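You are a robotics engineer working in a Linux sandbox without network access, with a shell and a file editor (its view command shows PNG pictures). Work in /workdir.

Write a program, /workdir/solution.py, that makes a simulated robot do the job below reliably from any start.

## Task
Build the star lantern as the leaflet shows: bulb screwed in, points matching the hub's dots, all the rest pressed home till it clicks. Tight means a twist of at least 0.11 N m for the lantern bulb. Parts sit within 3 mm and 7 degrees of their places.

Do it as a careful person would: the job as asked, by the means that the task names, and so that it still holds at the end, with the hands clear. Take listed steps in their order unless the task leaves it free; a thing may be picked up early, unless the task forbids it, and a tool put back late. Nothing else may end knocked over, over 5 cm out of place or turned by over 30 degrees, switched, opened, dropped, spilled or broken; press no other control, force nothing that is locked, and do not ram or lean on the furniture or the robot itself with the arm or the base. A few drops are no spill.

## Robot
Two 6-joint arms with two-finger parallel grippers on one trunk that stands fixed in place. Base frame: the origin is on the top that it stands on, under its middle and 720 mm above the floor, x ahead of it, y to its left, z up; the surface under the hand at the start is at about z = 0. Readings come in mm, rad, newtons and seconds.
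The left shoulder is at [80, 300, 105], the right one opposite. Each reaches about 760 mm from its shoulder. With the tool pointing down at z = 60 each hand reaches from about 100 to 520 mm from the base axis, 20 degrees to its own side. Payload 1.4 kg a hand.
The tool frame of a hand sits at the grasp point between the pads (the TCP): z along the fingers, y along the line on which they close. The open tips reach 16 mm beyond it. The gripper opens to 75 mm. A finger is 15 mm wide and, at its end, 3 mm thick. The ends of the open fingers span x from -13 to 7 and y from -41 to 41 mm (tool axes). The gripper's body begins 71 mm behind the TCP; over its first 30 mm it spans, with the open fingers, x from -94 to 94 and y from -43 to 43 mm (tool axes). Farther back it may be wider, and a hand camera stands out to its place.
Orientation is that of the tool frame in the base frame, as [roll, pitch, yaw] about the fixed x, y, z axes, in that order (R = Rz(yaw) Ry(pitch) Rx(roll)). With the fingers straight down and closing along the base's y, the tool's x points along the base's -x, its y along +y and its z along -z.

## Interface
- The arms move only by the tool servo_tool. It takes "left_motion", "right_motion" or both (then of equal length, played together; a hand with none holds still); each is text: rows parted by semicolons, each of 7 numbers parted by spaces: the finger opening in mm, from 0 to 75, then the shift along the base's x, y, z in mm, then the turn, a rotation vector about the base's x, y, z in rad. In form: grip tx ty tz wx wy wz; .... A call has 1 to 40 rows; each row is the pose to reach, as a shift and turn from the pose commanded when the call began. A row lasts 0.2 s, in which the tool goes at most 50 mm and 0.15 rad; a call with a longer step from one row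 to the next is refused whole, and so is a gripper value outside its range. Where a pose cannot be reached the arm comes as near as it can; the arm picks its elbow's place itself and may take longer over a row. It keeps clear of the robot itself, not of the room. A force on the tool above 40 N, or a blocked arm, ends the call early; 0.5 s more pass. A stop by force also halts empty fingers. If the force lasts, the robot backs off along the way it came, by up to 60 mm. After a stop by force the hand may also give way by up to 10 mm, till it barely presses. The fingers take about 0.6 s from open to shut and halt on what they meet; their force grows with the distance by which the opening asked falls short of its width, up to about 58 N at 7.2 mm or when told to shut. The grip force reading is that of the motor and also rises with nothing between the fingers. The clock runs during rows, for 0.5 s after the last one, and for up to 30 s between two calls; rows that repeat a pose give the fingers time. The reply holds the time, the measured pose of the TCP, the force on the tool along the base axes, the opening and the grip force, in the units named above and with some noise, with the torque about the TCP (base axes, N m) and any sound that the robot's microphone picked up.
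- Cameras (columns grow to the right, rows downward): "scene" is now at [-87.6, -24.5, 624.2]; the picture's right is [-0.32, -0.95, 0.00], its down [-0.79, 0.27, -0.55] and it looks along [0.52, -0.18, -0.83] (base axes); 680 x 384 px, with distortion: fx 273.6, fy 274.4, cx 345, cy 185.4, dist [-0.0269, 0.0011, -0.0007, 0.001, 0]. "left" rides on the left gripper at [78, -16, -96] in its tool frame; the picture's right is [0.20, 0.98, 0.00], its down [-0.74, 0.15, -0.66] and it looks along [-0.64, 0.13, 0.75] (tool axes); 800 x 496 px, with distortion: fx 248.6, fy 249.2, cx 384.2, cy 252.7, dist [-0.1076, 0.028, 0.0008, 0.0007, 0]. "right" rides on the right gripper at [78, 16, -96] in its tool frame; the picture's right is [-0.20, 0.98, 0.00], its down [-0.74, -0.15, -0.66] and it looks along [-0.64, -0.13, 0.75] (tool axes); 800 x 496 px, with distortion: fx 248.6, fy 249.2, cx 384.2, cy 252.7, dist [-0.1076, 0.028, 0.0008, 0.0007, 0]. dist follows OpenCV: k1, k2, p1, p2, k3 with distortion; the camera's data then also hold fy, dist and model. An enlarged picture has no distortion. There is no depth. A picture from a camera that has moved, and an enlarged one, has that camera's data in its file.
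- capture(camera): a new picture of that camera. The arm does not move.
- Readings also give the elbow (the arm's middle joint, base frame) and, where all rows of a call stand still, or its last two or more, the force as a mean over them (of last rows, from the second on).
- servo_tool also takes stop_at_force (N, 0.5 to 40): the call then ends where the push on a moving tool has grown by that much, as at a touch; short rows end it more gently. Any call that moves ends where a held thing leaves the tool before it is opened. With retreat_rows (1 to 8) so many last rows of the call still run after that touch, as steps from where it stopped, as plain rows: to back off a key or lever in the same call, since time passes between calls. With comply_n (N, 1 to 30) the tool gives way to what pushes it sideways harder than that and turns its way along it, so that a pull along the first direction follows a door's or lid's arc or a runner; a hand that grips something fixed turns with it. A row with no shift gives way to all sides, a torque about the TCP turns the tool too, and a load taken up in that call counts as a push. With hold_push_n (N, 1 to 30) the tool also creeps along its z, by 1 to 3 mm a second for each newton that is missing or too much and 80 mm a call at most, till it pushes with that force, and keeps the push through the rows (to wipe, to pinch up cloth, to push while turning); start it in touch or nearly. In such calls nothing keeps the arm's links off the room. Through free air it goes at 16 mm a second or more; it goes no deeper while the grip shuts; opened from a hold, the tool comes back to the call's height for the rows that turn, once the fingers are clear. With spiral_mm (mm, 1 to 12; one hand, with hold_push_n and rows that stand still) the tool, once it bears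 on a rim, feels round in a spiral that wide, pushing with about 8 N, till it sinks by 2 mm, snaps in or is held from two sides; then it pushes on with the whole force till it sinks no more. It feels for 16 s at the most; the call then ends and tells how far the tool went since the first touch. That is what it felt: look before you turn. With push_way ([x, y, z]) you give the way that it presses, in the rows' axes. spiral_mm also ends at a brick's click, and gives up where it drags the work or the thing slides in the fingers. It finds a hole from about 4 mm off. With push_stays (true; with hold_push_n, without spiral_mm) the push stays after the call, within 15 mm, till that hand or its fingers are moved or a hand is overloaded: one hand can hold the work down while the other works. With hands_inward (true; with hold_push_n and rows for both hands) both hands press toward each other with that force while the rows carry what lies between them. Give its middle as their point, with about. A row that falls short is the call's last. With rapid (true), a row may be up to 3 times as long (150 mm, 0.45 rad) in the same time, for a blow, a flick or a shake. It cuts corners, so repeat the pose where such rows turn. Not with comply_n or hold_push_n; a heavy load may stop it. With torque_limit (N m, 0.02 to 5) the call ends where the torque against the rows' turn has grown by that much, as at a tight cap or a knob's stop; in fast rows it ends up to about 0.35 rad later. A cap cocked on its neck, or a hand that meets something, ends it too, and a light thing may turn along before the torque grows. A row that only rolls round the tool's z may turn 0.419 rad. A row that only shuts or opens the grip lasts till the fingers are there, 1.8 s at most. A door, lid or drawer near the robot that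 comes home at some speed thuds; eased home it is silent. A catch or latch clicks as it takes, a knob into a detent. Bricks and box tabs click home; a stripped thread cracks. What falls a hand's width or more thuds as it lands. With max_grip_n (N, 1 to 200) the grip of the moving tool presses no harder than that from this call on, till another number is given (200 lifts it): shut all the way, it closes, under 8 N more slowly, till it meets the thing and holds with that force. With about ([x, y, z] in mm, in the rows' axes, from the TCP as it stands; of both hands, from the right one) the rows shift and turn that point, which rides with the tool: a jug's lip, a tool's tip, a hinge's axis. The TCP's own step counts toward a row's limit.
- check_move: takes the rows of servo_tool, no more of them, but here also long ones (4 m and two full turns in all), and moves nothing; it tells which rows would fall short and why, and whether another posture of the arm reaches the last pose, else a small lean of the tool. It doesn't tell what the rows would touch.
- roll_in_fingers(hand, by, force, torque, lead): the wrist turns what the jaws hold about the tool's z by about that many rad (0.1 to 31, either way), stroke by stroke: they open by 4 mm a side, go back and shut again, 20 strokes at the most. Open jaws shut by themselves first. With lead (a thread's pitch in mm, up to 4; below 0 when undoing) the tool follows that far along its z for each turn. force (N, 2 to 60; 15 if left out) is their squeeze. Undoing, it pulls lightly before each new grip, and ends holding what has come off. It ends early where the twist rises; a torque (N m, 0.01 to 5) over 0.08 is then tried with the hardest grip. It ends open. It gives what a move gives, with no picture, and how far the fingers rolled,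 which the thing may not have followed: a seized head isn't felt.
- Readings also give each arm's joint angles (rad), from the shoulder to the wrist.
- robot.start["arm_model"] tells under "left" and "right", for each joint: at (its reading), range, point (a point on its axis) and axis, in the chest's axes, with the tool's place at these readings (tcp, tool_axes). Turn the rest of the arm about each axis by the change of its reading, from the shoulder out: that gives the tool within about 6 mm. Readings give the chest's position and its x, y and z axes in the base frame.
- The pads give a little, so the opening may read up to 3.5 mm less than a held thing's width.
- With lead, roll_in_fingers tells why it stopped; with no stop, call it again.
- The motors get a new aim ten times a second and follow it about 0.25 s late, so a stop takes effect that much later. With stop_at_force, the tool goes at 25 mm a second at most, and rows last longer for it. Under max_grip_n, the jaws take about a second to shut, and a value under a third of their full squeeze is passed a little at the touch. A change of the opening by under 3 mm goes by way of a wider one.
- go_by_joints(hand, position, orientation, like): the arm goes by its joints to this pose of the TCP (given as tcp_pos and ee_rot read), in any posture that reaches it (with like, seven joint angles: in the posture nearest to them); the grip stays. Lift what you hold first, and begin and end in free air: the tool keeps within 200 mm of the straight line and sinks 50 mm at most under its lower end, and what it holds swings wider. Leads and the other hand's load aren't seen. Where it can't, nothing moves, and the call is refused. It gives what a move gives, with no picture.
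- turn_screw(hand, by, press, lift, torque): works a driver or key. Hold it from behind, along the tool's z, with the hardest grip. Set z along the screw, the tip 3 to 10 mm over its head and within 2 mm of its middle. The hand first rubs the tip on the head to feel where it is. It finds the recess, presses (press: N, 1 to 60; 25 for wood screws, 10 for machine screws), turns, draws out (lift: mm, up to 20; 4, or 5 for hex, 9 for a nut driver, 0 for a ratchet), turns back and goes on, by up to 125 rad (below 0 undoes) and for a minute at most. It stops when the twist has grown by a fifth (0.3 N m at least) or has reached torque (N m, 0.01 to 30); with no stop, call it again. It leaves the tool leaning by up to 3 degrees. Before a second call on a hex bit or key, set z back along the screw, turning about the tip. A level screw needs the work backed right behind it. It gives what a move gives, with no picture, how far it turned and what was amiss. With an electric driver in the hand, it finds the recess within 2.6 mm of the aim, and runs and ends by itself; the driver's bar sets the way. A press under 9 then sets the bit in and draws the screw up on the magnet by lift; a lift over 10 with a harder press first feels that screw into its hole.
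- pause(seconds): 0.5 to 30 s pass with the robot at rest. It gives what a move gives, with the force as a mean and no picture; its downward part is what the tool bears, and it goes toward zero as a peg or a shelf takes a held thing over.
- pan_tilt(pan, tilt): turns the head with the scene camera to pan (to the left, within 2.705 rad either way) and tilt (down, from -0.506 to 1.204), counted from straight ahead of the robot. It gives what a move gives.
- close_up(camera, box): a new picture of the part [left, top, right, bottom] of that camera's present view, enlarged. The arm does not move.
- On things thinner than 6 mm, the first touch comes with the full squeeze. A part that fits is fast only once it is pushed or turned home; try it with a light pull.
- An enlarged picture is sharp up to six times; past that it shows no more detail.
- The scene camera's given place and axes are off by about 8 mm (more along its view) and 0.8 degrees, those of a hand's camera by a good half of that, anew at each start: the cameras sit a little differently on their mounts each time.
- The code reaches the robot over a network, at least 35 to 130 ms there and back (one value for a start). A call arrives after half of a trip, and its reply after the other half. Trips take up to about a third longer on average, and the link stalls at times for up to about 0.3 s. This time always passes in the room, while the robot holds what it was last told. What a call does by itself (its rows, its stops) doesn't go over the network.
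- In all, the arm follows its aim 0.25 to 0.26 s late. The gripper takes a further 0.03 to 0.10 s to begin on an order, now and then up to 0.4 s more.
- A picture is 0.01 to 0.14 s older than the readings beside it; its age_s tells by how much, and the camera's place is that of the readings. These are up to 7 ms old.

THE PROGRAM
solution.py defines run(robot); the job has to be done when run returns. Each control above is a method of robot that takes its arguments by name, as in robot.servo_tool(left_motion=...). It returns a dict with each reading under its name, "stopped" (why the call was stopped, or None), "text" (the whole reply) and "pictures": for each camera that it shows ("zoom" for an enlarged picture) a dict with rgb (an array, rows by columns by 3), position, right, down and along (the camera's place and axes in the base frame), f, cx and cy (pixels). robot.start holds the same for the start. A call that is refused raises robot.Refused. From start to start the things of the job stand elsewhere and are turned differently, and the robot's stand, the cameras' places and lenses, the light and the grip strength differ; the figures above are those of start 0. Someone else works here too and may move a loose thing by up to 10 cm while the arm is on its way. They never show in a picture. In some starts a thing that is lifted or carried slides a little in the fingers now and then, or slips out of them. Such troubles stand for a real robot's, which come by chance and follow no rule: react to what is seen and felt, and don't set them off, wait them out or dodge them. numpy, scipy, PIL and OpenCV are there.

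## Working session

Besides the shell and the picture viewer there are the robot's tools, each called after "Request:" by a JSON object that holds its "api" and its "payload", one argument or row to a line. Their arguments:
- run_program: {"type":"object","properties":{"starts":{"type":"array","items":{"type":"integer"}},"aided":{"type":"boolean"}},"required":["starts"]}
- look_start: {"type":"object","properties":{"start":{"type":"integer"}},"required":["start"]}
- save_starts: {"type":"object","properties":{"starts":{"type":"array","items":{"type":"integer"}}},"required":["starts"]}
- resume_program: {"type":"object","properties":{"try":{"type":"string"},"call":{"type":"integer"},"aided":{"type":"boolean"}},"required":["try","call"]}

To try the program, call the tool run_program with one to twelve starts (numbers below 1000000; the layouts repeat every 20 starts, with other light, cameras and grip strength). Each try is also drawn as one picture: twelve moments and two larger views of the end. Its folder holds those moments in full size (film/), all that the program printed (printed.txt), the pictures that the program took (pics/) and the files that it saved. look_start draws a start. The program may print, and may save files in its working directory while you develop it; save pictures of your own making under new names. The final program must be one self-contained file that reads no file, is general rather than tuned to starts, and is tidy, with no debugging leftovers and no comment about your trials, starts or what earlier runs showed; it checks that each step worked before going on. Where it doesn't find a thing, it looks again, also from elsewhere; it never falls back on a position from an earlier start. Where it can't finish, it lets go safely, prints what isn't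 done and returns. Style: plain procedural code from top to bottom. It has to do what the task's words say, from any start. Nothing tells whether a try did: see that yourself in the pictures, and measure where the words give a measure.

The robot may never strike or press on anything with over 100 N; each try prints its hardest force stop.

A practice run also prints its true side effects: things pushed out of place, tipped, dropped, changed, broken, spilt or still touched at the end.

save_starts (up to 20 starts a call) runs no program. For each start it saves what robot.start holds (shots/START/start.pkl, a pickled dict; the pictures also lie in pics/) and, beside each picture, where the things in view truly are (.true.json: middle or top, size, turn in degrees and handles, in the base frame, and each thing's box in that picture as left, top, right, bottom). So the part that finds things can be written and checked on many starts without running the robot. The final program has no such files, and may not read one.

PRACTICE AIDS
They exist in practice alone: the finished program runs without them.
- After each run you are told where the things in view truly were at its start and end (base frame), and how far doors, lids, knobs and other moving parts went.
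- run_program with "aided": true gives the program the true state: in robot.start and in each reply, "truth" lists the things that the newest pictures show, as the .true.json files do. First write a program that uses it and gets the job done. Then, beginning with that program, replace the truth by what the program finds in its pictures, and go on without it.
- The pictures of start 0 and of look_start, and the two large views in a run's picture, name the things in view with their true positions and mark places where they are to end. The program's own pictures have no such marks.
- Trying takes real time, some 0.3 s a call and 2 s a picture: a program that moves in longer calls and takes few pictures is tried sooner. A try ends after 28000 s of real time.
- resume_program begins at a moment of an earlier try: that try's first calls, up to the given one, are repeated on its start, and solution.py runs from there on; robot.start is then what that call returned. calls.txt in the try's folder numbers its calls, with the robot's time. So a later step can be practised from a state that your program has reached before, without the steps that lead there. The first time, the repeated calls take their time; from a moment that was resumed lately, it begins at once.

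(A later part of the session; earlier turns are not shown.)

```bash
cd /workdir/dev; cat g_skills.py
```

```text
from f_plan import *
# ---------------------------------------------------------------- going places

def held_part(job, hand):
    return next((part for part in job["parts"] if part["state"] == "held" and part["hand"] == hand), None)


def miss(job, hand, T):
    """How far the fingertips are from where T wants them, a turn counting as it would at 40 mm."""
    now = tool(job, hand)
    return norm(apply(now, [0, 0, 12]) - apply(T, [0, 0, 12])) + 40 * norm(turn_of(T @ inv(now)))


def move_to(job, hand, T, grip=None, tolerance=2.0, tries=1, mm=25.0):
    """Goes straight to T, and makes up for what is missing so many times."""
    path = line_to(job, hand, T)
    if path is None or not glide(job, hand, path, grip, mm):
        return False
    for _ in range(tries):
        if not tolerance < miss(job, hand, T) < 12 or not glide(job, hand, path[-1:]):
            break
    dbg_note("moved, off by", (tool(job, hand)[:3, 3] - T[:3, 3]).round(1), np.degrees(turn_of(tool(job, hand) @ inv(T))).round(1))
    return miss(job, hand, T) < 8


def rise(job, hand, height, grip=None):
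    path = line_to(job, hand, raised(job, hand, tool(job, hand), height))
    return path is not None and glide(job, hand, path, grip, 20.0)


def way_out(T):
    """Upward, as far as that lies along the pads of a tool at T."""
    return unit(UP - T[2, 1] * T[:3, 1])


def draw_back(job, hand, height=45):
    """Takes the open fingers off a part."""
    T = tool(job, hand)
    path = line_to(job, hand, shift(*14 * way_out(T)) @ T) if abs(T[2, 1]) > 0.15 else None
    if path is not None:
        glide(job, hand, path, mm=10.0, ease=False)
    rise(job, hand, height - (tool(job, hand) - T)[2, 3])


def travel(job, hand, goal, grip=None):
    """Takes the hand, with what it holds, by a free way to the goal (joint angles)."""
    part = held_part(job, hand)
    load = apply(part["pose"], MESH[part["kind"]]["points"]) if part else np.zeros((0, 3))
    path = None if goal is None or joint_room(goal) < 0 else route(job, hand, goal, height_map(job, hand), load)
    if path is None or not glide(job, hand, path, grip):
        dbg_note("no way", hand, goal, path is None)
        return False
    if np.abs(joints(job, hand) - goal).max() > 0.025:
        dbg_note("late", (joints(job, hand) - goal).round(3))
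        glide(job, hand, [goal])
    return np.abs(joints(job, hand) - goal).max() < 0.06


def park(job, hand):
    goal = job[hand]["parking"]
    return np.abs(joints(job, hand) - goal).max() < 0.08 or travel(job, hand, goal)


def call_on(job, hand):
    """Gets the other hand out of this one's way."""
    return park(job, HANDS[hand == "left"])


# ---------------------------------------------------------------- calibrating and searching

def star_mesh(job):
    return join(HUB, *(moved(MESH[part["kind"]], part["pose"]) for part in job["parts"] if part["state"] == "mounted"))


def find_hub(job):
    balance(job, scene_view(job, (350, -30, 0), 420))
    for place in ((330, -130), (330, 130), (330, -330), (330, 330), (200, 0), (480, 0)):
        for pose in find_in(job, scene_view(job, (*place, 0), 640), "hub"):
            view = look(job, "scene", pose[:3, 3], 80)
            fits = [fit_resting(job, view, "hub", pose @ spin("z", 72 * k), ()) for k in range(5)]
            pose, _, known = max(fits, key=lambda fit: fit[1])
            job["cal"][HUB_PLACE] = *pose[:2, 3], math.radians(yaw_of(pose))
            job["hub_found"] = True
            pose, _, known = refit(view, HUB, pose, 15, 1)
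            learn_from_hub(job, view, inv(view["pose"]) @ pose, known)
            return True
    return False


def sight_fingers(job, hand):
    """Learns how the hand's camera sits, from where it sees the fingers."""
    mesh, half = finger_mesh(gap(job, hand)), gap(job, hand) / 2
    view = look(job, hand, apply(tool(job, hand), [[x, y, z] for x, z in ((0, 16), (7, -30)) for y in (-half, half)]), 18)
    to_camera = inv(view["pose"]) @ tool(job, hand)
    guesses = [frame(np.array(offset)) @ to_camera for offset in [(0, 0, 0)] + [(x, y, 0) for x in (-4, 4) for y in (-4, 4)]]
    stiff = spread(8, 0.8)
    seen, quality, known = max((fit_pose(view, mesh, T, stiff, (30, 16, 8, 4), prior=to_camera) for T in guesses), key=lambda fit: fit[1])
    dbg_fit(view, mesh, seen, (), quality)
    if quality > 0.3:
        learn(job, view, lambda cal: inv(camera_pose(view, cal)) @ true_tool(hand, view["joints"], cal), seen, known, False)
    dbg_note("fingers", hand, "%.2f" % quality, job["cal"][SEAT[hand]][:3].round(1), np.degrees(job["cal"][SEAT[hand]][3:]).round(2))
    return quality > 0.3


def sight_hub(job, hand):
    """Learns the arm's errors from where its camera sees the hub."""
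    H = hub_pose(job["cal"])
    view = look(job, hand, H[:3, 3], 95)
    covers = robot_cover(job, view) if view else []
    for _, pose in match(view, "hub", [H], 50, covers, level=False) if view else ():
        pose, quality, known = refit(view, HUB, pose, 10, 4, covers, (24, 14, 7, 4))
        dbg_note("hub", hand, "%.2f" % quality, (pose[:3, 3] - H[:3, 3]).round(1), np.degrees(turn_of(pose @ inv(H))).round(1))
        if quality > 0.45:
            learn_from_hub(job, view, inv(view["pose"]) @ pose, known)
            return True
    return False


def viewpoint(job, hand, place, bearing, lean, back):
    """Joint angles from which the hand's camera sees a place from behind the fingers. bearing counts from the way in
    which the place lies from the shoulder; the hand stays back by so much, or by more if it can't reach."""
    heights = height_map(job, hand)
    way = place[:2] - shoulder(hand)[:2]
    heading = math.degrees(math.atan2(way[1], way[0]))
    for short in (*range(0, 300, 20), *range(-20, -120, -20)):
        T = (shift(place[0], place[1], 115) @ spin("z", heading) @ shift(-short) @ spin("y", -lean) @ spin("z", bearing) @
             shift(-back) @ DOWN)
        q = true_joints(hand, T, job["cal"])
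        points = apply(T, gripper_points(hand, 75, 75, 25))
        if joint_room(q) > 0.08 and clearance(heights, points) > 15 and off_upper_arm(hand, q, points) > 40:
            return q
    return None


def calibrate(job, hand):
    call_on(job, hand)
    sights = 0
    for k, (bearing, lean, back) in enumerate(((0, 20, 40), (60, 10, 20), (-60, 10, 20), (0, 0, 150), (-25, 30, 0), (25, 5, 80))):
        if sights < 4 and travel(job, hand, viewpoint(job, hand, hub_pose(job["cal"])[:3, 3], bearing, lean, back), 70):
            if not sights:
                balance(job, look(job, hand, hub_pose(job["cal"])[:3, 3], 95))
            if k < 2 or not job[hand]["seen"]:
                job[hand]["seen"] |= sight_fingers(job, hand)
            sights += sight_hub(job, hand)
    return sights >= 2 and job[hand]["seen"]


def all_found(job, kinds):
    return not any(missing(job, kind) > 0 for kind in kinds)


def look_round(job, kinds, places):
    for x, y in places:
        if not all_found(job, kinds):
            take_stock(job, scene_view(job, apply(hub_pose(job["cal"]), [x, y, 0]), 620))


def search(job, kinds):
    """Looks over the table, with the head and then with each hand on two arcs round its shoulder, till no part of these
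    kinds is missing."""
    for hand in HANDS:
        park(job, hand)
    look_round(job, kinds, ((90, -170), (90, 230), (-170, -170), (-170, 230), (0, -430), (0, 470), (-250, -450), (280, 330)))
    arcs = [(390, inward) for inward in (-85, -60, -35, -10, 15, 40)] + [(190, inward) for inward in (60, 20, -20, -60, -100)]
    for bearing in (0, 50, -50):
        for hand in HANDS[::-1]:
            for radius, inward in arcs:
                place = apply(shift(*shoulder(hand)) @ spin("z", MIRROR[hand] * inward), [radius, 0, 0])
                if not all_found(job, kinds) and call_on(job, hand) and travel(job, hand, viewpoint(job, hand, place, bearing, 0, 0), 75):
                    take_stock(job, look(job, hand, apply(tool(job, hand), [-10, 0, 105]), 190))
    return all_found(job, kinds)


# ---------------------------------------------------------------- taking a part and putting it down

SQUEEZE = 30


def forget(job, part):
    job["parts"] = [other for other in job["parts"] if other is not part]
    return False


def sight_loose(job, hand, part):
    """Finds a loose part anew with a hand's camera. One that is not near its place any more is forgotten."""
    kind, old = part["kind"], part["pose"]
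    place = middle_of(kind, old)
    view = look(job, hand, place, RADIUS[kind] + 22)
    sure, pose = recognise(job, view, kind, place, 20, part) if view else (0, None)
    if sure < 0.43:
        view = look(job, hand, place, RADIUS[kind] + 130)
        pose = next(find_in(job, view, kind, part), None) if view else None
    if pose is None:
        job["mirages"].append((kind, place))
        return forget(job, part)
    part["pose"] = unspun(kind, old, pose)
    for other in doubles(job, kind, middle_of(kind, pose), part):
        if other["state"] == "loose":
            forget(job, other)
    return True


def take(job, part, grasp):
    """Grips a loose part and lifts it. Gives False if it isn't in the hand; what was seen of it is then noted."""
    hand, kind = grasp["hand"], part["kind"]
    above = raised(job, hand, shift(*(way_out(grasp["goal"]) - UP) * 20) @ grasp["goal"], 55)
    there = call_on(job, hand) and travel(job, hand, true_joints(hand, above, job["cal"]), grasp["opening"])
    if not (there and sight_loose(job, hand, part)):
        job["failures"].append((hand, grasp["goal"]))
        return False
    anew = best_grasps(job, kind, settled(job, part), {hand: height_map(job, hand, part)},
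                       lambda other: other["hold"] is grasp["hold"]).get((hand, grasp["key"]))
    dbg_note("seen from above", kind, anew and ((anew["goal"] - grasp["goal"])[:3, 3].round(1), np.degrees(turn_of(anew["goal"] @ inv(grasp["goal"]))).round(1), anew["lean"], round(anew["cost"], 1), round(grasp["cost"], 1)))
    if (not anew or anew["cost"] > grasp["cost"] + 6 or norm(turn_of(anew["goal"] @ inv(grasp["goal"]))) > 0.35 or
            norm((anew["goal"] - grasp["goal"])[:3, 3]) > 25):
        job["failures"].append((hand, grasp["goal"]))
        return False
    goal, opening = anew["goal"], anew["opening"]
    hold = inv(settled(job, part)) @ goal
    out = way_out(goal)
    top = ((apply(settled(job, part), MESH[kind]["points"]) - apply(goal, [0, 0, 16])) @ out).max()
    for k, height in enumerate((np.clip(top + 4, 12, 24), 0, 0, 0)):
        if not move_to(job, hand, shift(*height * out) @ part["pose"] @ hold, opening, tries=2):
            break
        view = look(job, hand, middle_of(kind, part["pose"]), RADIUS[kind] + 8)
        fits = [fit_resting(job, view, kind, shift(*step * view["pose"][:3, 1]) @ part["pose"], robot_cover(job, view), (20, 10, 5), 3.0)
                for step in (0, -2.5, 2.5) if view]
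        pose, quality, _ = max(fits, key=lambda fit: fit[1] + 0.03 * (fit is fits[0]), default=(None, 0, 0))
        if quality < (0.5 if kind == "battery" else 0.3):
            break
        part["pose"] = unspun(kind, part["pose"], pose)
        off = apply(inv(tool(job, hand)) @ shift(*height * out) @ part["pose"] @ hold, grasp["centre"]) - grasp["centre"]
        dbg_note("approach", round(height), "quality %.2f" % quality, "off", off.round(1))
        if height == 0 and (np.abs(off) < np.array([1.8, 2.4, 1.1]) + 0.6 * k).all():
            return grip(job, hand, part, grasp)
    job["failures"].append((hand, grasp["goal"]))
    draw_back(job, hand)
    return False


def push(job, part):
    """Pushes a point to where it can be gripped better, and tells whether that was tried."""
    way = plan_push(job, part)
    if way is None:
        return False
    hand, pusher, way = way
    start = settled(job, part) @ pusher
    job["failures"].append((hand, start))
    there = call_on(job, hand) and travel(job, hand, true_joints(hand, raised(job, hand, start, 55), job["cal"]), 40)
    if there and sight_loose(job, hand, part) and norm((settled(job, part) @ pusher - start)[:3, 3]) < 12:
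        start = settled(job, part) @ pusher
        set_grip(job, hand, 0, max_grip_n=12)
        if move_to(job, hand, shift(z=22) @ start) and move_to(job, hand, start, mm=10.0):
            move_to(job, hand, shift(*way) @ start, tries=0, mm=4.0)
            move_to(job, hand, shift(*way - 8 * unit(way)) @ start, tries=0)
            part["pose"] = shift(*way * 0.6) @ part["pose"]
        rise(job, hand, 70)
        set_grip(job, hand, 60)
        sight_loose(job, hand, part)
    return True


def grip(job, hand, part, grasp):
    kind, origin = part["kind"], (part["pose"], tool(job, hand))
    seen = inv(tool(job, hand)) @ part["pose"]
    opening = job[hand]["grip"]
    set_grip(job, hand, 0, max_grip_n=SQUEEZE)
    dbg_note("gripped", kind, gap(job, hand), job["reading"][hand + "_grasp_force"])
    if not -3.5 < gap(job, hand) - grasp["width"] < 1.8:
        set_grip(job, hand, opening)
        job["failures"].append((hand, grasp["goal"]))
        draw_back(job, hand)
        return False
    centre = apply(grasp["hold"], grasp["centre"])
    at = apply(seen, centre)
    if grasp["axis"] is None:
        turn = turn_between(seen[:3, :3] @ grasp["hold"][:3, 1], [0, 1, 0])
    else:
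        axis = seen[:3, :3] @ grasp["axis"]
        turn = turn_between(axis, axis * [1, 0, 1])
    part.update(state="held", hand=hand, pose=shift(y=-at[1]) @ turned(seen, turn, at), centre=centre, width=gap(job, hand),
                gripped_at=at * [1, 0, 1], origin=origin, opening=opening)
    rise(job, hand, 45)
    return check_hold(job, part, first=True)


def still_held(job, part):
    """Whether the fingers still have the part; if not, they open and it is forgotten."""
    if gap(job, part["hand"]) > part["width"] - 3.5:
        return True
    dbg_note("LOST", part["kind"], gap(job, part["hand"]))
    set_grip(job, part["hand"], part["opening"])
    return forget(job, part)


def centred(view, T, part, pose, share):
    """A held part's pose, moved along the line of sight by a share of the way to where it is midway between the pads."""
    at = apply(pose, part["centre"])
    ray = unit(at - view["pose"][:3, 3])
    way = np.clip(-apply(inv(T), at)[1] / (ray @ T[:3, 1]), -7, 7)
    return shift(*ray * way * share * (0.3 if part["kind"] == "tassel" else 1)) @ pose


def sight_held(job, view, part, covers=(), first=False):
    """Finds how the part sits in the fingers. After the first time it is taken to stay so, unless it has plainly slid
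    down between the pads or swung about them."""
    kind, T = part["kind"], tool(job, part["hand"])
    mesh = EDGES[kind]
    pose = old = T @ part["pose"]
    at = apply(old, part["centre"])
    covers = robot_cover(job, view) + list(covers)
    ray = unit(at - view["pose"][:3, 3])
    if first:
        for share in (0.8, 0.5):
            pose, quality, _ = refit(view, mesh, pose, (1.5, 0.6, 1.2), (1.2, 4, 1.2), covers, (20, 10, 5), T, part["centre"], old)
            pose = centred(view, T, part, pose, share)
    else:
        quality = refit(view, mesh, old, 0.15, 0.2, covers, (4,), T, part["centre"])[1]
    if first or quality < 0.8 * part["quality"]:
        axes = turned(T, turn_between(T[:3, 2], -way_out(T)), at)
        guesses = [turned(old, T[:3, 1] * a, at) for a in np.radians([0, -8, 8, -16, 16, -28, 28])]
        kept, least = pose, quality + (0.03 if first else 0.1)
        nudged = [shift(*step * view["pose"][:3, 1]) @ turned(old, T[:3, 1] * a, at) for step, a in ((0, 0), (-2, 0), (2, 0), (1.5, 0.1), (-1.5, -0.1))]
        for guess in nudged + [guess for _, guess in match(view, kind, guesses, 15, covers, level=False)[:4]]:
            prior = shift(*(at - apply(guess, part["centre"]))) @ guess
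            slid, better, _ = refit(view, mesh, guess, (1, 0.5, 4), (1.2, 6, 1.2), covers, (24, 12, 6, 4), axes, part["centre"], prior)
            plain = np.linalg.norm(np.cross(apply(slid, mesh["points"]) - apply(kept, mesh["points"]), ray), axis=1).max() > 1.3
            across, _, outward = apply(inv(T) @ slid, part["centre"]) - part["gripped_at"]
            if plain and better > least and abs(across) < 8.5 and -7.5 < outward < 14:
                pose, quality, least = centred(view, T, part, slid, 0.6), better, better
    change = inv(T) @ pose @ inv(part["pose"])
    dbg_note("held", kind, "%.2f" % quality, (apply(change, apply(inv(T), at)) - apply(inv(T), at)).round(1), np.degrees(turn_of(change)).round(1))
    part.update(pose=inv(T) @ unspun(kind, old, pose), quality=quality if first else part["quality"])


def check_hold(job, part, first=False):
    if not still_held(job, part):
        return False
    sight_held(job, look(job, part["hand"], apply(pose_of(job, part), MESH[part["kind"]]["points"]), 10), part, first=first)
    return True


def carry(job, part, T, height):
    """Takes the held part to where the tool is so high above T."""
    hand = part["hand"]
    arrived = travel(job, hand, true_joints(hand, raised(job, hand, T, height), job["cal"]))
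    if not arrived and still_held(job, part):
        arrived = travel(job, hand, true_joints(hand, raised(job, hand, T, height), job["cal"]))
    return still_held(job, part) and arrived


def relax(job, hand):
    """Stops pushing."""
    bear_on(job, hand, [(tool(job, hand), 0 * UP, 3)], UP)


def let_go(job, part, opening):
    hand = part["hand"]
    relax(job, hand)
    part.update(state="loose", pose=pose_of(job, part))
    set_grip(job, hand, opening)
    draw_back(job, hand)


def set_down(job, part, T, opening):
    """Lowers the held part from above the tool's pose T till it bears on the ground, and lets go."""
    hand = part["hand"]
    move_to(job, hand, shift(z=5) @ T)
    bear_on(job, hand, [(T, 0 * UP, 3), (shift(z=-2) @ T, -1.2 * UP, 5)], apply(part["pose"], part["centre"]))
    let_go(job, part, opening)
    sight_loose(job, hand, part)


def put_down(job, part, goal, planned, opening):
    """Sets the held part down so that it rests at the goal, or with the tool as planned where the arm can't do that."""
    def aim():
        T = goal @ inv(part["pose"])
        return T if joint_room(true_joints(part["hand"], T, job["cal"])) > 0.03 else planned

    if carry(job, part, aim(), 40) and check_hold(job, part):
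        set_down(job, part, aim(), opening)


def put_back(job, part):
    """Sets the held part down where it was taken; failing that, right under the hand."""
    put_down(job, part, *part["origin"], part["opening"])
    if held_part(job, part["hand"]):
        points = apply(pose_of(job, part), MESH[part["kind"]]["points"])
        set_down(job, part, shift(z=-max(0.0, clearance(height_map(job, part["hand"]), points))) @ tool(job, part["hand"]), part["opening"])
```

```bash
cd /workdir/dev; cat g2_mount.py h_main.py
```

```text
from g_skills import *
# ---------------------------------------------------------------- mounting a part
# While a hand works at the star, job["star"] is the star's pose as that hand's camera last saw it.

# For each kind: how far above its seat it first meets the star, the radius of its joint (below 0 where the part has the
# hole), the tilt with which it is felt in, and the bearings along which it may slide.
ANY_WAY = (0, 135, 270, 45, 180, 315, 90, 225)
JOINT = {"bulb": (7.8, 5, 10, ANY_WAY), "battery": (9.7, 6, 12, ANY_WAY), "ring": (7.3, -32, 4, ANY_WAY),
         "dome": (17, -36, 4, ANY_WAY), "tassel": (5.5, -3.6, 12, (45, -45)), "loop": (5.5, -3.6, 12, (45, -135, -45, 135)),
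         **{kind: (7.5, -3, 11, (0,)) for kind in ("red point", "yellow point", "green point")}}
CHARMS = ("tassel", "loop")


def joint_of(kind):
    """The point of a part that has to meet its seat."""
    return np.array([-9.4, 0, 5.3] if "point" in kind else [0, 0, 0], float)


def carrier(job, seat):
    """The point on whose tip a seat lies."""
    return min((part for part in job["parts"] if part["state"] == "mounted" and "point" in part["kind"]),
               key=lambda part: norm(apply(part["seat"], [64, 0, 16]) - seat[:3, 3]))


def true_seat(job, part):
    """The part's seat in the base frame. Those on the points' tips move with the points' play."""
    star = shift(*part["felt"]) @ job["star"]
    if part["kind"] in CHARMS:
        point = carrier(job, part["seat"])
        return star @ point["pose"] @ inv(point["seat"]) @ part["seat"]
    return star @ part["seat"]


def off_seat(job, part):
    """How far a part is from its seat: the shift of its joint, and the turn in degrees."""
    kind, pose, base = part["kind"], pose_of(job, part), true_seat(job, part)
    turn = turn_between(base[:3, 2], pose[:3, 2]) if kind in ROUND else turn_of(pose @ inv(base))
    return apply(pose, joint_of(kind)) - apply(base, joint_of(kind)), np.degrees(turn)


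def sight_star(job, view, about, covers):
    """Finds the star near where it was seen before, and tells whether it did."""
    mesh, star = star_mesh(job), job["star"]
    pose, quality, _ = refit(view, mesh, star, (3, 3, 2), 0.6, covers, (24, 12, 6, 4), about=about, prior=job["anchor"])
    for a in np.arange(6) * math.pi / 3 if quality < 0.4 else ():
        guess = shift(7 * math.cos(a), 7 * math.sin(a)) @ star
        other, better, _ = refit(view, mesh, guess, (4, 4, 2), (0.6, 0.6, 2), covers, (24, 12, 6, 4), about=about, prior=job["anchor"])
        pose, quality = (other, better) if better > quality + 0.05 else (pose, quality)
    dbg_note("star", "%.2f" % quality, (apply(pose, about) - apply(job["anchor"], about)).round(1), np.degrees(turn_of(pose @ inv(job["anchor"]))).round(1))
    job["star"] = pose if quality > 0.25 else star
    return quality > 0.25


def sight_seat(job, part, span=28):
    """Sees the held part and the star in one picture, and tells whether both are there."""
    if not still_held(job, part):
        return False
    kind, hand = part["kind"], part["hand"]
    about = apply(part["seat"], joint_of(kind))
    shown = [apply(pose_of(job, part), MESH[kind]["points"]), apply(job["star"], about) + [[x, y, 0] for x in (-span, span) for y in (-span, span)]]
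    if kind in CHARMS:
        point = carrier(job, part["seat"])
        shown.append(apply(job["star"] @ point["pose"], MESH[point["kind"]]["points"]))
    view = look(job, hand, np.vstack(shown), 5)
    sight_held(job, view, part, [(star_mesh(job), job["star"])])
    covers = robot_cover(job, view) + [(MESH[kind], pose_of(job, part))]
    if not sight_star(job, view, about, covers):
        return False
    if kind in CHARMS:
        pose, quality, _ = refit(view, MESH[point["kind"]], job["star"] @ point["pose"], (0.4, 0.4, 0.2), (0.2, 0.2, 2), covers,
                                 (24, 12, 6, 4), about=joint_of(point["kind"]), prior=job["star"] @ point["seat"])
        dbg_note("carrier", "%.2f" % quality, np.degrees(turn_of(inv(point["seat"]) @ inv(job["star"]) @ pose)).round(1))
        point["pose"] = inv(job["star"]) @ pose if quality > 0.3 else point["pose"]
    return True


def tilted(part, base, way, along, height, tilt):
    """The part's pose over its entry, shifted along a way and tilted about the edge that is to catch."""
    entry, radius = JOINT[part["kind"]][:2]
    pivot = apply(base, joint_of(part["kind"])) + radius * way
    turn = np.cross(UP, way) * math.radians(tilt) * np.sign(radius)
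    return shift(*(way * along + UP * (entry + height))) @ turned(base, turn, pivot)


def ways_in(job, part, planned):
    """The ways along which the part can be felt in, each with its tilt; the best first. Where it has swung in the
    fingers, so that the tool is turned from its planned pose, only the full tilt will do."""
    hand, kind, base = part["hand"], part["kind"], true_seat(job, part)
    _, radius, full, bearings = JOINT[kind]
    home = base @ inv(part["pose"])
    if joint_room(true_joints(hand, home, job["cal"])) < 0.012:
        return []
    heights = height_map(job, hand)
    points = gripper_points(hand, round(part["width"]), round(part["width"]), 1)
    if radius > 0:
        points = np.vstack([points, apply(part["pose"], MESH[kind]["points"][MESH[kind]["points"][:, 2] > 15] * [1.3, 1.3, 1])])
    for share in (1,) if "point" in kind and norm(turn_of(home @ inv(planned))) > 0.2 else (1, 0.6, 0.3, 0):
        ways = []
        for bearing in bearings:
            way = (base @ spin("z", bearing))[:3, 0]
            poses = [tilted(part, base, way, 0, height, share * full) @ inv(part["pose"]) for height in (-2, 9)]
            room = min(joint_room(true_joints(hand, T, job["cal"])) for T in poses)
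            if room > 0.03 and (share == 0 or clearance(heights, apply(hub_pose(job["cal"]) @ inv(job["star"]) @ poses[0], points)) > 0):
                ways.append((room < 0.15, way, share * full))
        if ways:
            return [(way, tilt) for _, way, tilt in sorted(ways, key=lambda way: way[0])]
    return []


def work_at(job, part, steps):
    """Takes the held part through steps of its own pose, the force on its joint and the rows for it. Then looks."""
    bear_on(job, part["hand"], [(pose @ inv(part["pose"]), force, rows) for pose, force, rows in steps],
            apply(part["pose"], joint_of(part["kind"])))
    return sight_seat(job, part)


def is_clear(job, part):
    """Whether the held part is plainly above or beside its seat."""
    off, _ = off_seat(job, part)
    return off[2] > JOINT[part["kind"]][0] + 10 or norm(off[:2]) > 12


def feel_in(job, part, way, tilt, aside):
    """Lowers the tilted part beside its entry, slides it along till the edges meet, rights it and lets it sink. A point
    slides up to the hub's wall and is swept along it. aside shifts all this across the way."""
    kind, hand = part["kind"], part["hand"]
    radius = JOINT[kind][1]
    dip = abs(radius) * math.sin(math.radians(tilt))
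    start = 3.0 if "point" in kind else -1.8 if abs(radius) < 5 else -2.5
    across = np.cross(UP, way)

    def pose(along, height, share=1.0, side=0.0):
        return shift(*across * (aside + side)) @ tilted(part, true_seat(job, part), way, along, height, share * tilt)

    if not move_to(job, hand, pose(start, 9) @ inv(part["pose"]), tries=0) or not sight_seat(job, part):
        return False
    move_to(job, hand, pose(start, 3) @ inv(part["pose"]), tolerance=1.0, mm=5.0)
    if not work_at(job, part, [(pose(start, -dip - 1), -0.5 * UP, 3), (pose(start, -dip - 1.5), -UP, 2)]):
        return False
    dbg_state_of(job, part, "touch", way, tilt)
    if is_clear(job, part):
        return False
    if "point" in kind:
        steps = [(pose(-2, -1), -1.5 * way - 0.5 * UP, 6)]
        steps += [(pose(-1, -2.5, 1, 2 * s), s * across - 0.6 * way - 1.2 * UP, 4) for s in (0.7, -0.9, 1.2, -1.0, 0.3)]
        return work_at(job, part, steps + [(pose(0, -3, 0.5), -1.5 * UP, 3), (pose(0, -4, 0), -2 * UP, 3), (pose(0, -5, 0), -2 * UP, 2)])
    return work_at(job, part, [(pose(0, -2 * dip - 0.5), 1.5 * way - UP, 6), (pose(0, -2 * dip - 0.5, 0.5), 1.5 * way - UP, 4),
                               (pose(0, -3, 0), way - UP, 4), (pose(0, -4, 0), -2 * UP, 4)])


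def wiggle(job, part):
    """Rubs the part round and round on its entry, so that one that has only just caught goes in."""
    base = true_seat(job, part)
    sides = [np.array([math.cos(a), math.sin(a), 0]) * min(1.0, 0.5 + a / 12) for a in np.arange(16) * math.pi / 4]
    low = JOINT[part["kind"]][0] - 4
    return work_at(job, part, [(shift(*side + low * UP) @ base, 1.4 * side - 2 * UP, 1) for side in sides] +
                   [(shift(z=low) @ base, -2.5 * UP, 3)])


def learn_depth(job, part):
    """Corrects the seat along the line of sight, where the camera is least sure, by the height at which the part rests
    on its entry."""
    off, _ = off_seat(job, part)
    height = off[2] - JOINT[part["kind"]][0]
    ray = unit(apply(pose_of(job, part), joint_of(part["kind"])) - camera_now(job, part["hand"])["pose"][:3, 3])
    if norm(off[:2]) < 4.5 and 1.5 < height < 5 and ray[2] < -0.4:
        part["felt"] = np.clip(part["felt"] + ray * height / ray[2], -5, 5)
        dbg_note("FELT", part["felt"].round(1))


def has_sunk(job, part):
    off, _ = off_seat(job, part)
    return off[2] < JOINT[part["kind"]][0] - 2.5 and norm(off[:2]) < 3.5


def stays_put(job, part):
    """Whether the part is over its seat and stays there when it is pushed to either side."""
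    pose, places = pose_of(job, part), []
    if norm(off_seat(job, part)[0][:2]) > 4.5:
        return False
    for side in (1, -1):
        push = side * unit(tool(job, part["hand"])[:3, 1] * [1, 1, 0])
        if not work_at(job, part, [(shift(*3 * push) @ pose, 1.5 * push - 0.8 * UP, 4)]):
            return False
        places.append(off_seat(job, part)[0][:2])
    dbg_note("socket", places[0].round(1), places[1].round(1))
    return norm(places[0] - places[1]) < 2 and norm(places[0] + places[1]) < 9 and work_at(job, part, [(pose, -UP, 3)])


def press(job, part, forces, clicks):
    """Presses the part down, harder and harder, till it clicks."""
    T, point = true_seat(job, part) @ inv(part["pose"]), apply(part["pose"], joint_of(part["kind"]))
    for force in forces:
        if job["clicks"] == clicks and norm(off_seat(job, part)[0][:2]) < 4.5:
            bear_on(job, part["hand"], [(T, -force * UP, 3), (T, -force * UP, 1)], point)
            dbg_state_of(job, part, "press %d clicks %d" % (force, job["clicks"] - clicks))
    if job["clicks"] > clicks:
        bear_on(job, part["hand"], [(T, -5 * UP, 3)], point)
    return job["clicks"] > clicks


def fingertips(part):
    """How high on a held part the fingers end."""
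    return apply(inv(part["pose"]), [[-5, 0, 16], [7, 0, 16]])[:, 2].min()


def grip_higher(job, part, squeeze=SQUEEZE):
    """Shifts the fingers up on a part that stands on its seat, so that their tips don't bear on what is under it."""
    hand = part["hand"]
    relax(job, hand)
    pose = pose_of(job, part)
    height = np.clip(5.5 - fingertips(part), 1.5, 4) if part["kind"] in CHARMS else 2.5
    set_grip(job, hand, part["width"] + 5)
    move_to(job, hand, shift(z=height) @ tool(job, hand), tolerance=1.0, mm=5.0)
    set_grip(job, hand, 0, max_grip_n=squeeze)
    part["pose"] = inv(tool(job, hand)) @ pose
    dbg_note("higher", round(height, 1), gap(job, hand))
    return still_held(job, part)


def press_home(job, part, clicks):
    if "point" in part["kind"]:
        press(job, part, (4,), clicks)
        return True
    if part["kind"] in CHARMS:
        return press(job, part, (3, 8), clicks) or (grip_higher(job, part) and press(job, part, (4, 9, 15), clicks))
    return press(job, part, (3, 7, 12, 17), clicks)


def comes_off(job, part):
    """Lifts the held part bit by bit, and tells whether the star stays behind. If it doesn't, it is put down again."""
    hand, star = part["hand"], job["star"]
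    about = apply(part["seat"], joint_of(part["kind"]))
    relax(job, hand)
    before = pose_of(job, part)
    for _ in range(5):
        rise(job, hand, 6)
        lift = (pose_of(job, part) - before)[:3, 3]
        view = look(job, hand, apply(star, about), 55)
        covers = robot_cover(job, view) + [(MESH[part["kind"]], pose_of(job, part))]
        fits = [refit(view, star_mesh(job), shift(*lift * share) @ star, 3, (tilt, tilt, 1), covers, (24, 12, 6, 4), about=about)
                for share, tilt in ((0, 0.6), (0.5, 4), (1, 4))]
        pose, quality, _ = max(fits, key=lambda fit: fit[1] + 0.03 * (fit is fits[0]))
        follows = (apply(pose, about) - apply(star, about))[2]
        dbg_note("LIFT", lift.round(1), [round(fit[1], 2) for fit in fits], (apply(pose, about) - apply(star, about)).round(1))
        if quality < 0.22 or follows > 3.5:
            bear_on(job, hand, [(before @ inv(part["pose"]), -UP, 6)], UP)
            wiggle(job, part)
            return False
        if lift[2] - max(0.0, follows) > 4:
            break
    return True


def press_jammed(job, part, clicks):
    """Presses home a part that sticks in its seat, with a new and harder grip."""
    if part["kind"] == "bulb" or "point" in part["kind"]:
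        return True
    return any(grip_higher(job, part, 50) and check_hold(job, part, first=True) and sight_seat(job, part) and
               press(job, part, (5, 10, 17, 26), clicks) for _ in range(2) if held_part(job, part["hand"]))


def sits_right(job, hand, part):
    """Looks at a part that has been let go on its seat."""
    kind, base = part["kind"], true_seat(job, part)
    view = look(job, hand, apply(base, MIDDLE[kind]), RADIUS[kind] + 35)
    covers = robot_cover(job, view) if view else []
    if not view or not sight_star(job, view, apply(part["seat"], joint_of(kind)), covers + [(MESH[kind], base)]):
        return False
    base = true_seat(job, part)
    fits = [refit(view, EDGES[kind], guess, (1.5, 1.5, 1.5), 3, covers + [(star_mesh(job), job["star"])], (20, 10, 5), about=joint_of(kind))
            for guess in (base, shift(z=JOINT[kind][0]) @ base)]
    part["pose"], quality, _ = max(fits, key=lambda fit: fit[1])
    off, turn = off_seat(job, part)
    dbg_note("RESULT", kind, "%.2f %.2f" % (fits[0][1], fits[1][1]), off.round(1), turn.round(1))
    return quality > 0.25 and norm(off) < 4 and norm(turn) < 5


def bulb_grip(job, yaw, height=41.0):
    return job["star"] @ shift(z=height) @ spin("z", yaw) @ DOWN @ shift(-1)


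def bulb_yaws(job, hand):
    """The yaws at which a hand can grip the bulb in its socket."""
    x, y, _ = job["star"][:3, 3] - shoulder(hand)
    yaws = math.degrees(math.atan2(y, x)) - yaw_of(job["star"]) + np.arange(-95, 96, 5)
    return [yaw for yaw in yaws if joint_room(true_joints(hand, bulb_grip(job, yaw), job["cal"])) > 0.08]


def screw_in(job):
    """Turns the bulb, which stands in its socket, clockwise stroke by stroke, bearing down so that the hub stays between
    its pins. The strokes' grip is so light that it slips once the bulb is home; then a firm grip tightens it till the
    twist is 0.3 N m above that of a free stroke."""
    def yaw_now():
        return np.mean(yaws) + wrap(yaw_of(inv(job["star"]) @ tool(job, hand) @ inv(DOWN)) - np.mean(yaws))

    def twist():
        return job["reading"][hand + "_moment"][2]

    job["star"] = job["anchor"] = hub_pose(job["cal"])
    hand = max(HANDS, key=lambda arm: len(bulb_yaws(job, arm)) - norm(job["star"][:3, 3] - shoulder(arm)) / 100)
    yaws = bulb_yaws(job, hand)
    if len(yaws) < 8 or not call_on(job, hand):
        return False
    if not travel(job, hand, true_joints(hand, raised(job, hand, bulb_grip(job, yaws[-1]), 40), job["cal"]), 34):
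        return False
    view = look(job, hand, job["star"][:3, 3], 70)
    sight_star(job, view, np.zeros(3), robot_cover(job, view))
    turned_by, twists, tight = 0.0, [0.13], False
    while turned_by < 1900 and move_to(job, hand, bulb_grip(job, yaws[-1])):
        low = (inv(job["star"]) @ tool(job, hand))[2, 3] - 5.5
        if turned_by > 1050 or twists[-1] > min(twists) + 0.08:
            set_grip(job, hand, 0, max_grip_n=200)
            for k, yaw in enumerate(yaw_now() - 2.5 * np.arange(1, 19)):
                bear_on(job, hand, [(bulb_grip(job, yaw, low), -0.5 * UP, 2), (bulb_grip(job, yaw, low), -0.5 * UP, 1)], UP)
                tight = twist() > min(twists) + 0.3
                dbg_note("twist", tight, round(yaws[-1] - yaw_now(), 1), job["reading"][hand + "_moment"], tbulb())
                if tight or k > 5 and twist() < min(twists) + 0.06:
                    break
            relax(job, hand)
            if tight:
                break
            set_grip(job, hand, 26)
        set_grip(job, hand, 0, max_grip_n=12)
        if abs(gap(job, hand) - 17.5) > 2.5:
            break
        first = yaw_now()
        stroke = np.linspace(first, yaws[0], 1 + math.ceil((first - yaws[0]) / 6.2))[1:]
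        bear_on(job, hand, [(bulb_grip(job, yaw, low), -0.5 * UP, 1) for yaw in stroke], UP)
        turned_by += max(30.0, first - yaw_now())
        twists.append(float(np.clip(twist(), 0.05, 0.3)))
        dbg_note("turned", round(turned_by), gap(job, hand), job["reading"][hand + "_moment"], tbulb())
        relax(job, hand)
        set_grip(job, hand, 34)
        glide(job, hand, [true_joints(hand, bulb_grip(job, yaw), job["cal"]) for yaw in yaws if yaw > yaw_now()] or [joints(job, hand)])
    set_grip(job, hand, 34)
    rise(job, hand, 45)
    return tight


def mount(job, part, put, seat):
    """Brings the held part to its seat and makes it fast there. If that fails it may still be in the hand."""
    hand, kind, clicks = part["hand"], part["kind"], job["clicks"]
    part.update(seat=seat, felt=np.zeros(3))
    job["star"] = job["anchor"] = hub_pose(job["cal"])
    ready = carry(job, part, job["star"] @ seat @ inv(part["pose"]), JOINT[kind][0] + 30) and sight_seat(job, part, 60)
    job["anchor"] = job["star"]
    dbg_checkpoint(job, "hover " + kind)
    lowest = fingertips(part) - 3.5
    for attempt in range(7 if ready else 0):
        ways = ways_in(job, part, put["goal"])
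        if not ways:
            break
        way, tilt = ways[attempt % len(ways)]
        seen = feel_in(job, part, way, tilt, ((0, 0, 1.5, -1.5, 0, 3, -3) if len(ways) < 3 else (0, 0, 0, 0, 2, -2, 0))[attempt])
        dbg_state_of(job, part, "felt in")
        if seen and job["clicks"] == clicks and not has_sunk(job, part) and norm(off_seat(job, part)[0][:2]) < 4:
            seen = wiggle(job, part)
            dbg_state_of(job, part, "wiggled")
        if seen and job["clicks"] == clicks:
            learn_depth(job, part)
        if kind == "bulb":
            done = seen and stays_put(job, part)
        else:
            done = (job["clicks"] > clicks or seen and (has_sunk(job, part) or stays_put(job, part))) and press_home(job, part, clicks)
        stuck = held_part(job, hand) and not done and not is_clear(job, part) and not comes_off(job, part)
        done = done or stuck and press_jammed(job, part, clicks)
        if not held_part(job, hand):
            break
        if done or stuck:
            let_go(job, part, put["opening"])
            seated = sits_right(job, hand, part) or done and "point" not in kind
            part["state"] = "jammed" if stuck and not seated and "point" not in kind else "loose"
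            return seated
        rise(job, hand, 3 + 30 * (attempt % 2))
        if not seen or fingertips(part) < lowest or attempt % 2 and not check_hold(job, part, first=True):
            break
    job["failures"].append((hand, put["goal"]))
    rise(job, hand, 30)
    return False
from g2_mount import *
# ---------------------------------------------------------------- the job

def loose_parts(job, kind=None):
    return [part for part in job["parts"] if part["state"] == "loose" and kind in (None, part["kind"])]


def distance(part, other):
    """The gap between two loose parts."""
    a, b = [apply(one["pose"], MESH[one["kind"]]["points"]) for one in (part, other)]
    return math.inf if part is other else np.linalg.norm(a[:, None] - b, axis=2).min()


def look_closer(job, part):
    """Has the nearer hand look at a part for which there seems to be no way."""
    place = middle_of(part["kind"], part["pose"])
    hand = min(HANDS, key=lambda arm: norm(place - shoulder(arm)))
    part["looks"] = part.get("looks", 0) + 1
    bearing = 35 if math.dist(place[:2], shoulder(hand)[:2]) > 170 else 85
    if call_on(job, hand) and travel(job, hand, viewpoint(job, hand, place, bearing * (-1) ** part["looks"], 10, 30)):
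        sight_loose(job, hand, part)


def next_move(job, kind, seat):
    """The plan for what has to be moved next: a part that is in the way, else one of the kind for the seat, else a
    neighbour that keeps the fingers from it."""
    own = loose_parts(job, kind)
    hindering = [part for part in loose_parts(job) if in_the_way(job, part, kind, seat)]
    if len(hindering) == 1 and hindering[0]["kind"] == kind:
        own, hindering = hindering, []
    for part in hindering:
        way = plan(job, part, dict(STEPS)[part["kind"]], aside=True)
        if way:
            return way
    way = min(filter(None, (plan(job, part, seat) for part in own)), key=lambda way: way["cost"], default=None)
    if way or not all(part.get("looks") for part in own):
        return way
    apart = [(min(distance(part, other) for part in own), other) for other in loose_parts(job) if other["kind"] != kind or len(own) > 1]
    neighbours = [other for mm, other in sorted(apart, key=lambda pair: pair[0]) if mm < 40]
    return next(filter(None, (plan(job, other, dict(STEPS)[other["kind"]], aside=True) for other in neighbours)), None)


def fit_step(job, kind, seat):
    """Does one step of the leaflet."""
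    for _ in range(30):
        if not loose_parts(job, kind) and not search(job, [kind]) and not loose_parts(job, kind):
            return False
        way = next_move(job, kind, seat)
        awkward = "point" in kind and (way is None or way["pick"]["cost"] > 13)
        if awkward and any(push(job, part) for part in loose_parts(job, kind)):
            continue
        if way is None:
            dbg_note("NO PLAN", kind, [(middle_of(kind, part["pose"]).round(), part["pose"][2, :3].round(2)) for part in loose_parts(job, kind)])
            if min(part.get("looks", 0) for part in loose_parts(job, kind)) > 1:
                return False
            for part in loose_parts(job, kind):
                look_closer(job, part)
            continue
        part, pick, put = way["part"], way["pick"], way["put"]
        dbg_note("PLAN", part["kind"], pick["hand"], pick["key"], pick["lean"], "%.1f" % way["cost"], way["mounts"], put["part"][:3, 3].round(), put["part"][2, :3].round(1))
        if not take(job, part, pick):
            continue
        symmetry = put["hold"] @ inv(pick["hold"])
        if not way["mounts"]:
            put_down(job, part, put["part"] @ symmetry, put["goal"], put["opening"])
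        elif mount(job, part, put, seat @ symmetry):
            part.update(state="mounted", pose=seat, seat=seat)
            return kind != "bulb" or any(screw_in(job) for _ in range(3))
        if part["state"] == "jammed":
            return False
        if held_part(job, pick["hand"]):
            put_back(job, part)
    return False


def begin(robot):
    start = robot.start
    job = dict(robot=robot, reading=start, clicks=0, cal=np.zeros(41), doubts=first_doubts(), hub_found=False, parts=[],
               failures=[], mirages=[], scene_pose=given_pose(start["pictures"]["scene"]),
               gains={camera: np.ones(3) for camera in start["pictures"]})
    for hand in HANDS:
        job[hand] = dict(grip=min(75.0, gap(job, hand)), lead=np.zeros(6), seen=False,
                         mount=inv(read_pose(start, hand)) @ given_pose(start["pictures"][hand]))
    return job


def prepare(job):
    if not find_hub(job):
        return "the hub was not found"
    look_round(job, KEY_COLOUR, ((-120, -200), (-120, 230), (-100, -480)))
    parking = {hand: choose_parking(job, hand) for hand in HANDS}
    for hand in HANDS:
        travel(job, hand, parking[hand])
    for hand in HANDS:
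        job[hand]["parking"] = parking[hand]
    for hand in HANDS:
        before = hub_pose(job["cal"])
        if not calibrate(job, hand):
            return "the %s hand's camera did not find the hub" % hand
        for part in job["parts"]:
            part["pose"] = hub_pose(job["cal"]) @ inv(before) @ part["pose"]
    search(job, KEY_COLOUR)
    return None


def build(job):
    """Does the leaflet's steps in their order, and tells what is not done."""
    trouble = prepare(job)
    if trouble:
        return trouble
    for number, (kind, seat) in enumerate(STEPS):
        if not fit_step(job, kind, seat):
            return "still to be fitted: " + ", ".join(kind for kind, _ in STEPS[number:])
    return None


def run(robot):
    job = begin(robot)
    try:
        trouble = build(job)
    except robot.Refused as refusal:
        trouble = "the robot refused a call (%s)" % refusal
    for hand in HANDS:
        if held_part(job, hand):
            put_back(job, held_part(job, hand))
        if "parking" in job[hand]:
            park(job, hand)
    print("Not done: " + trouble if trouble else "The lantern is built.")
```

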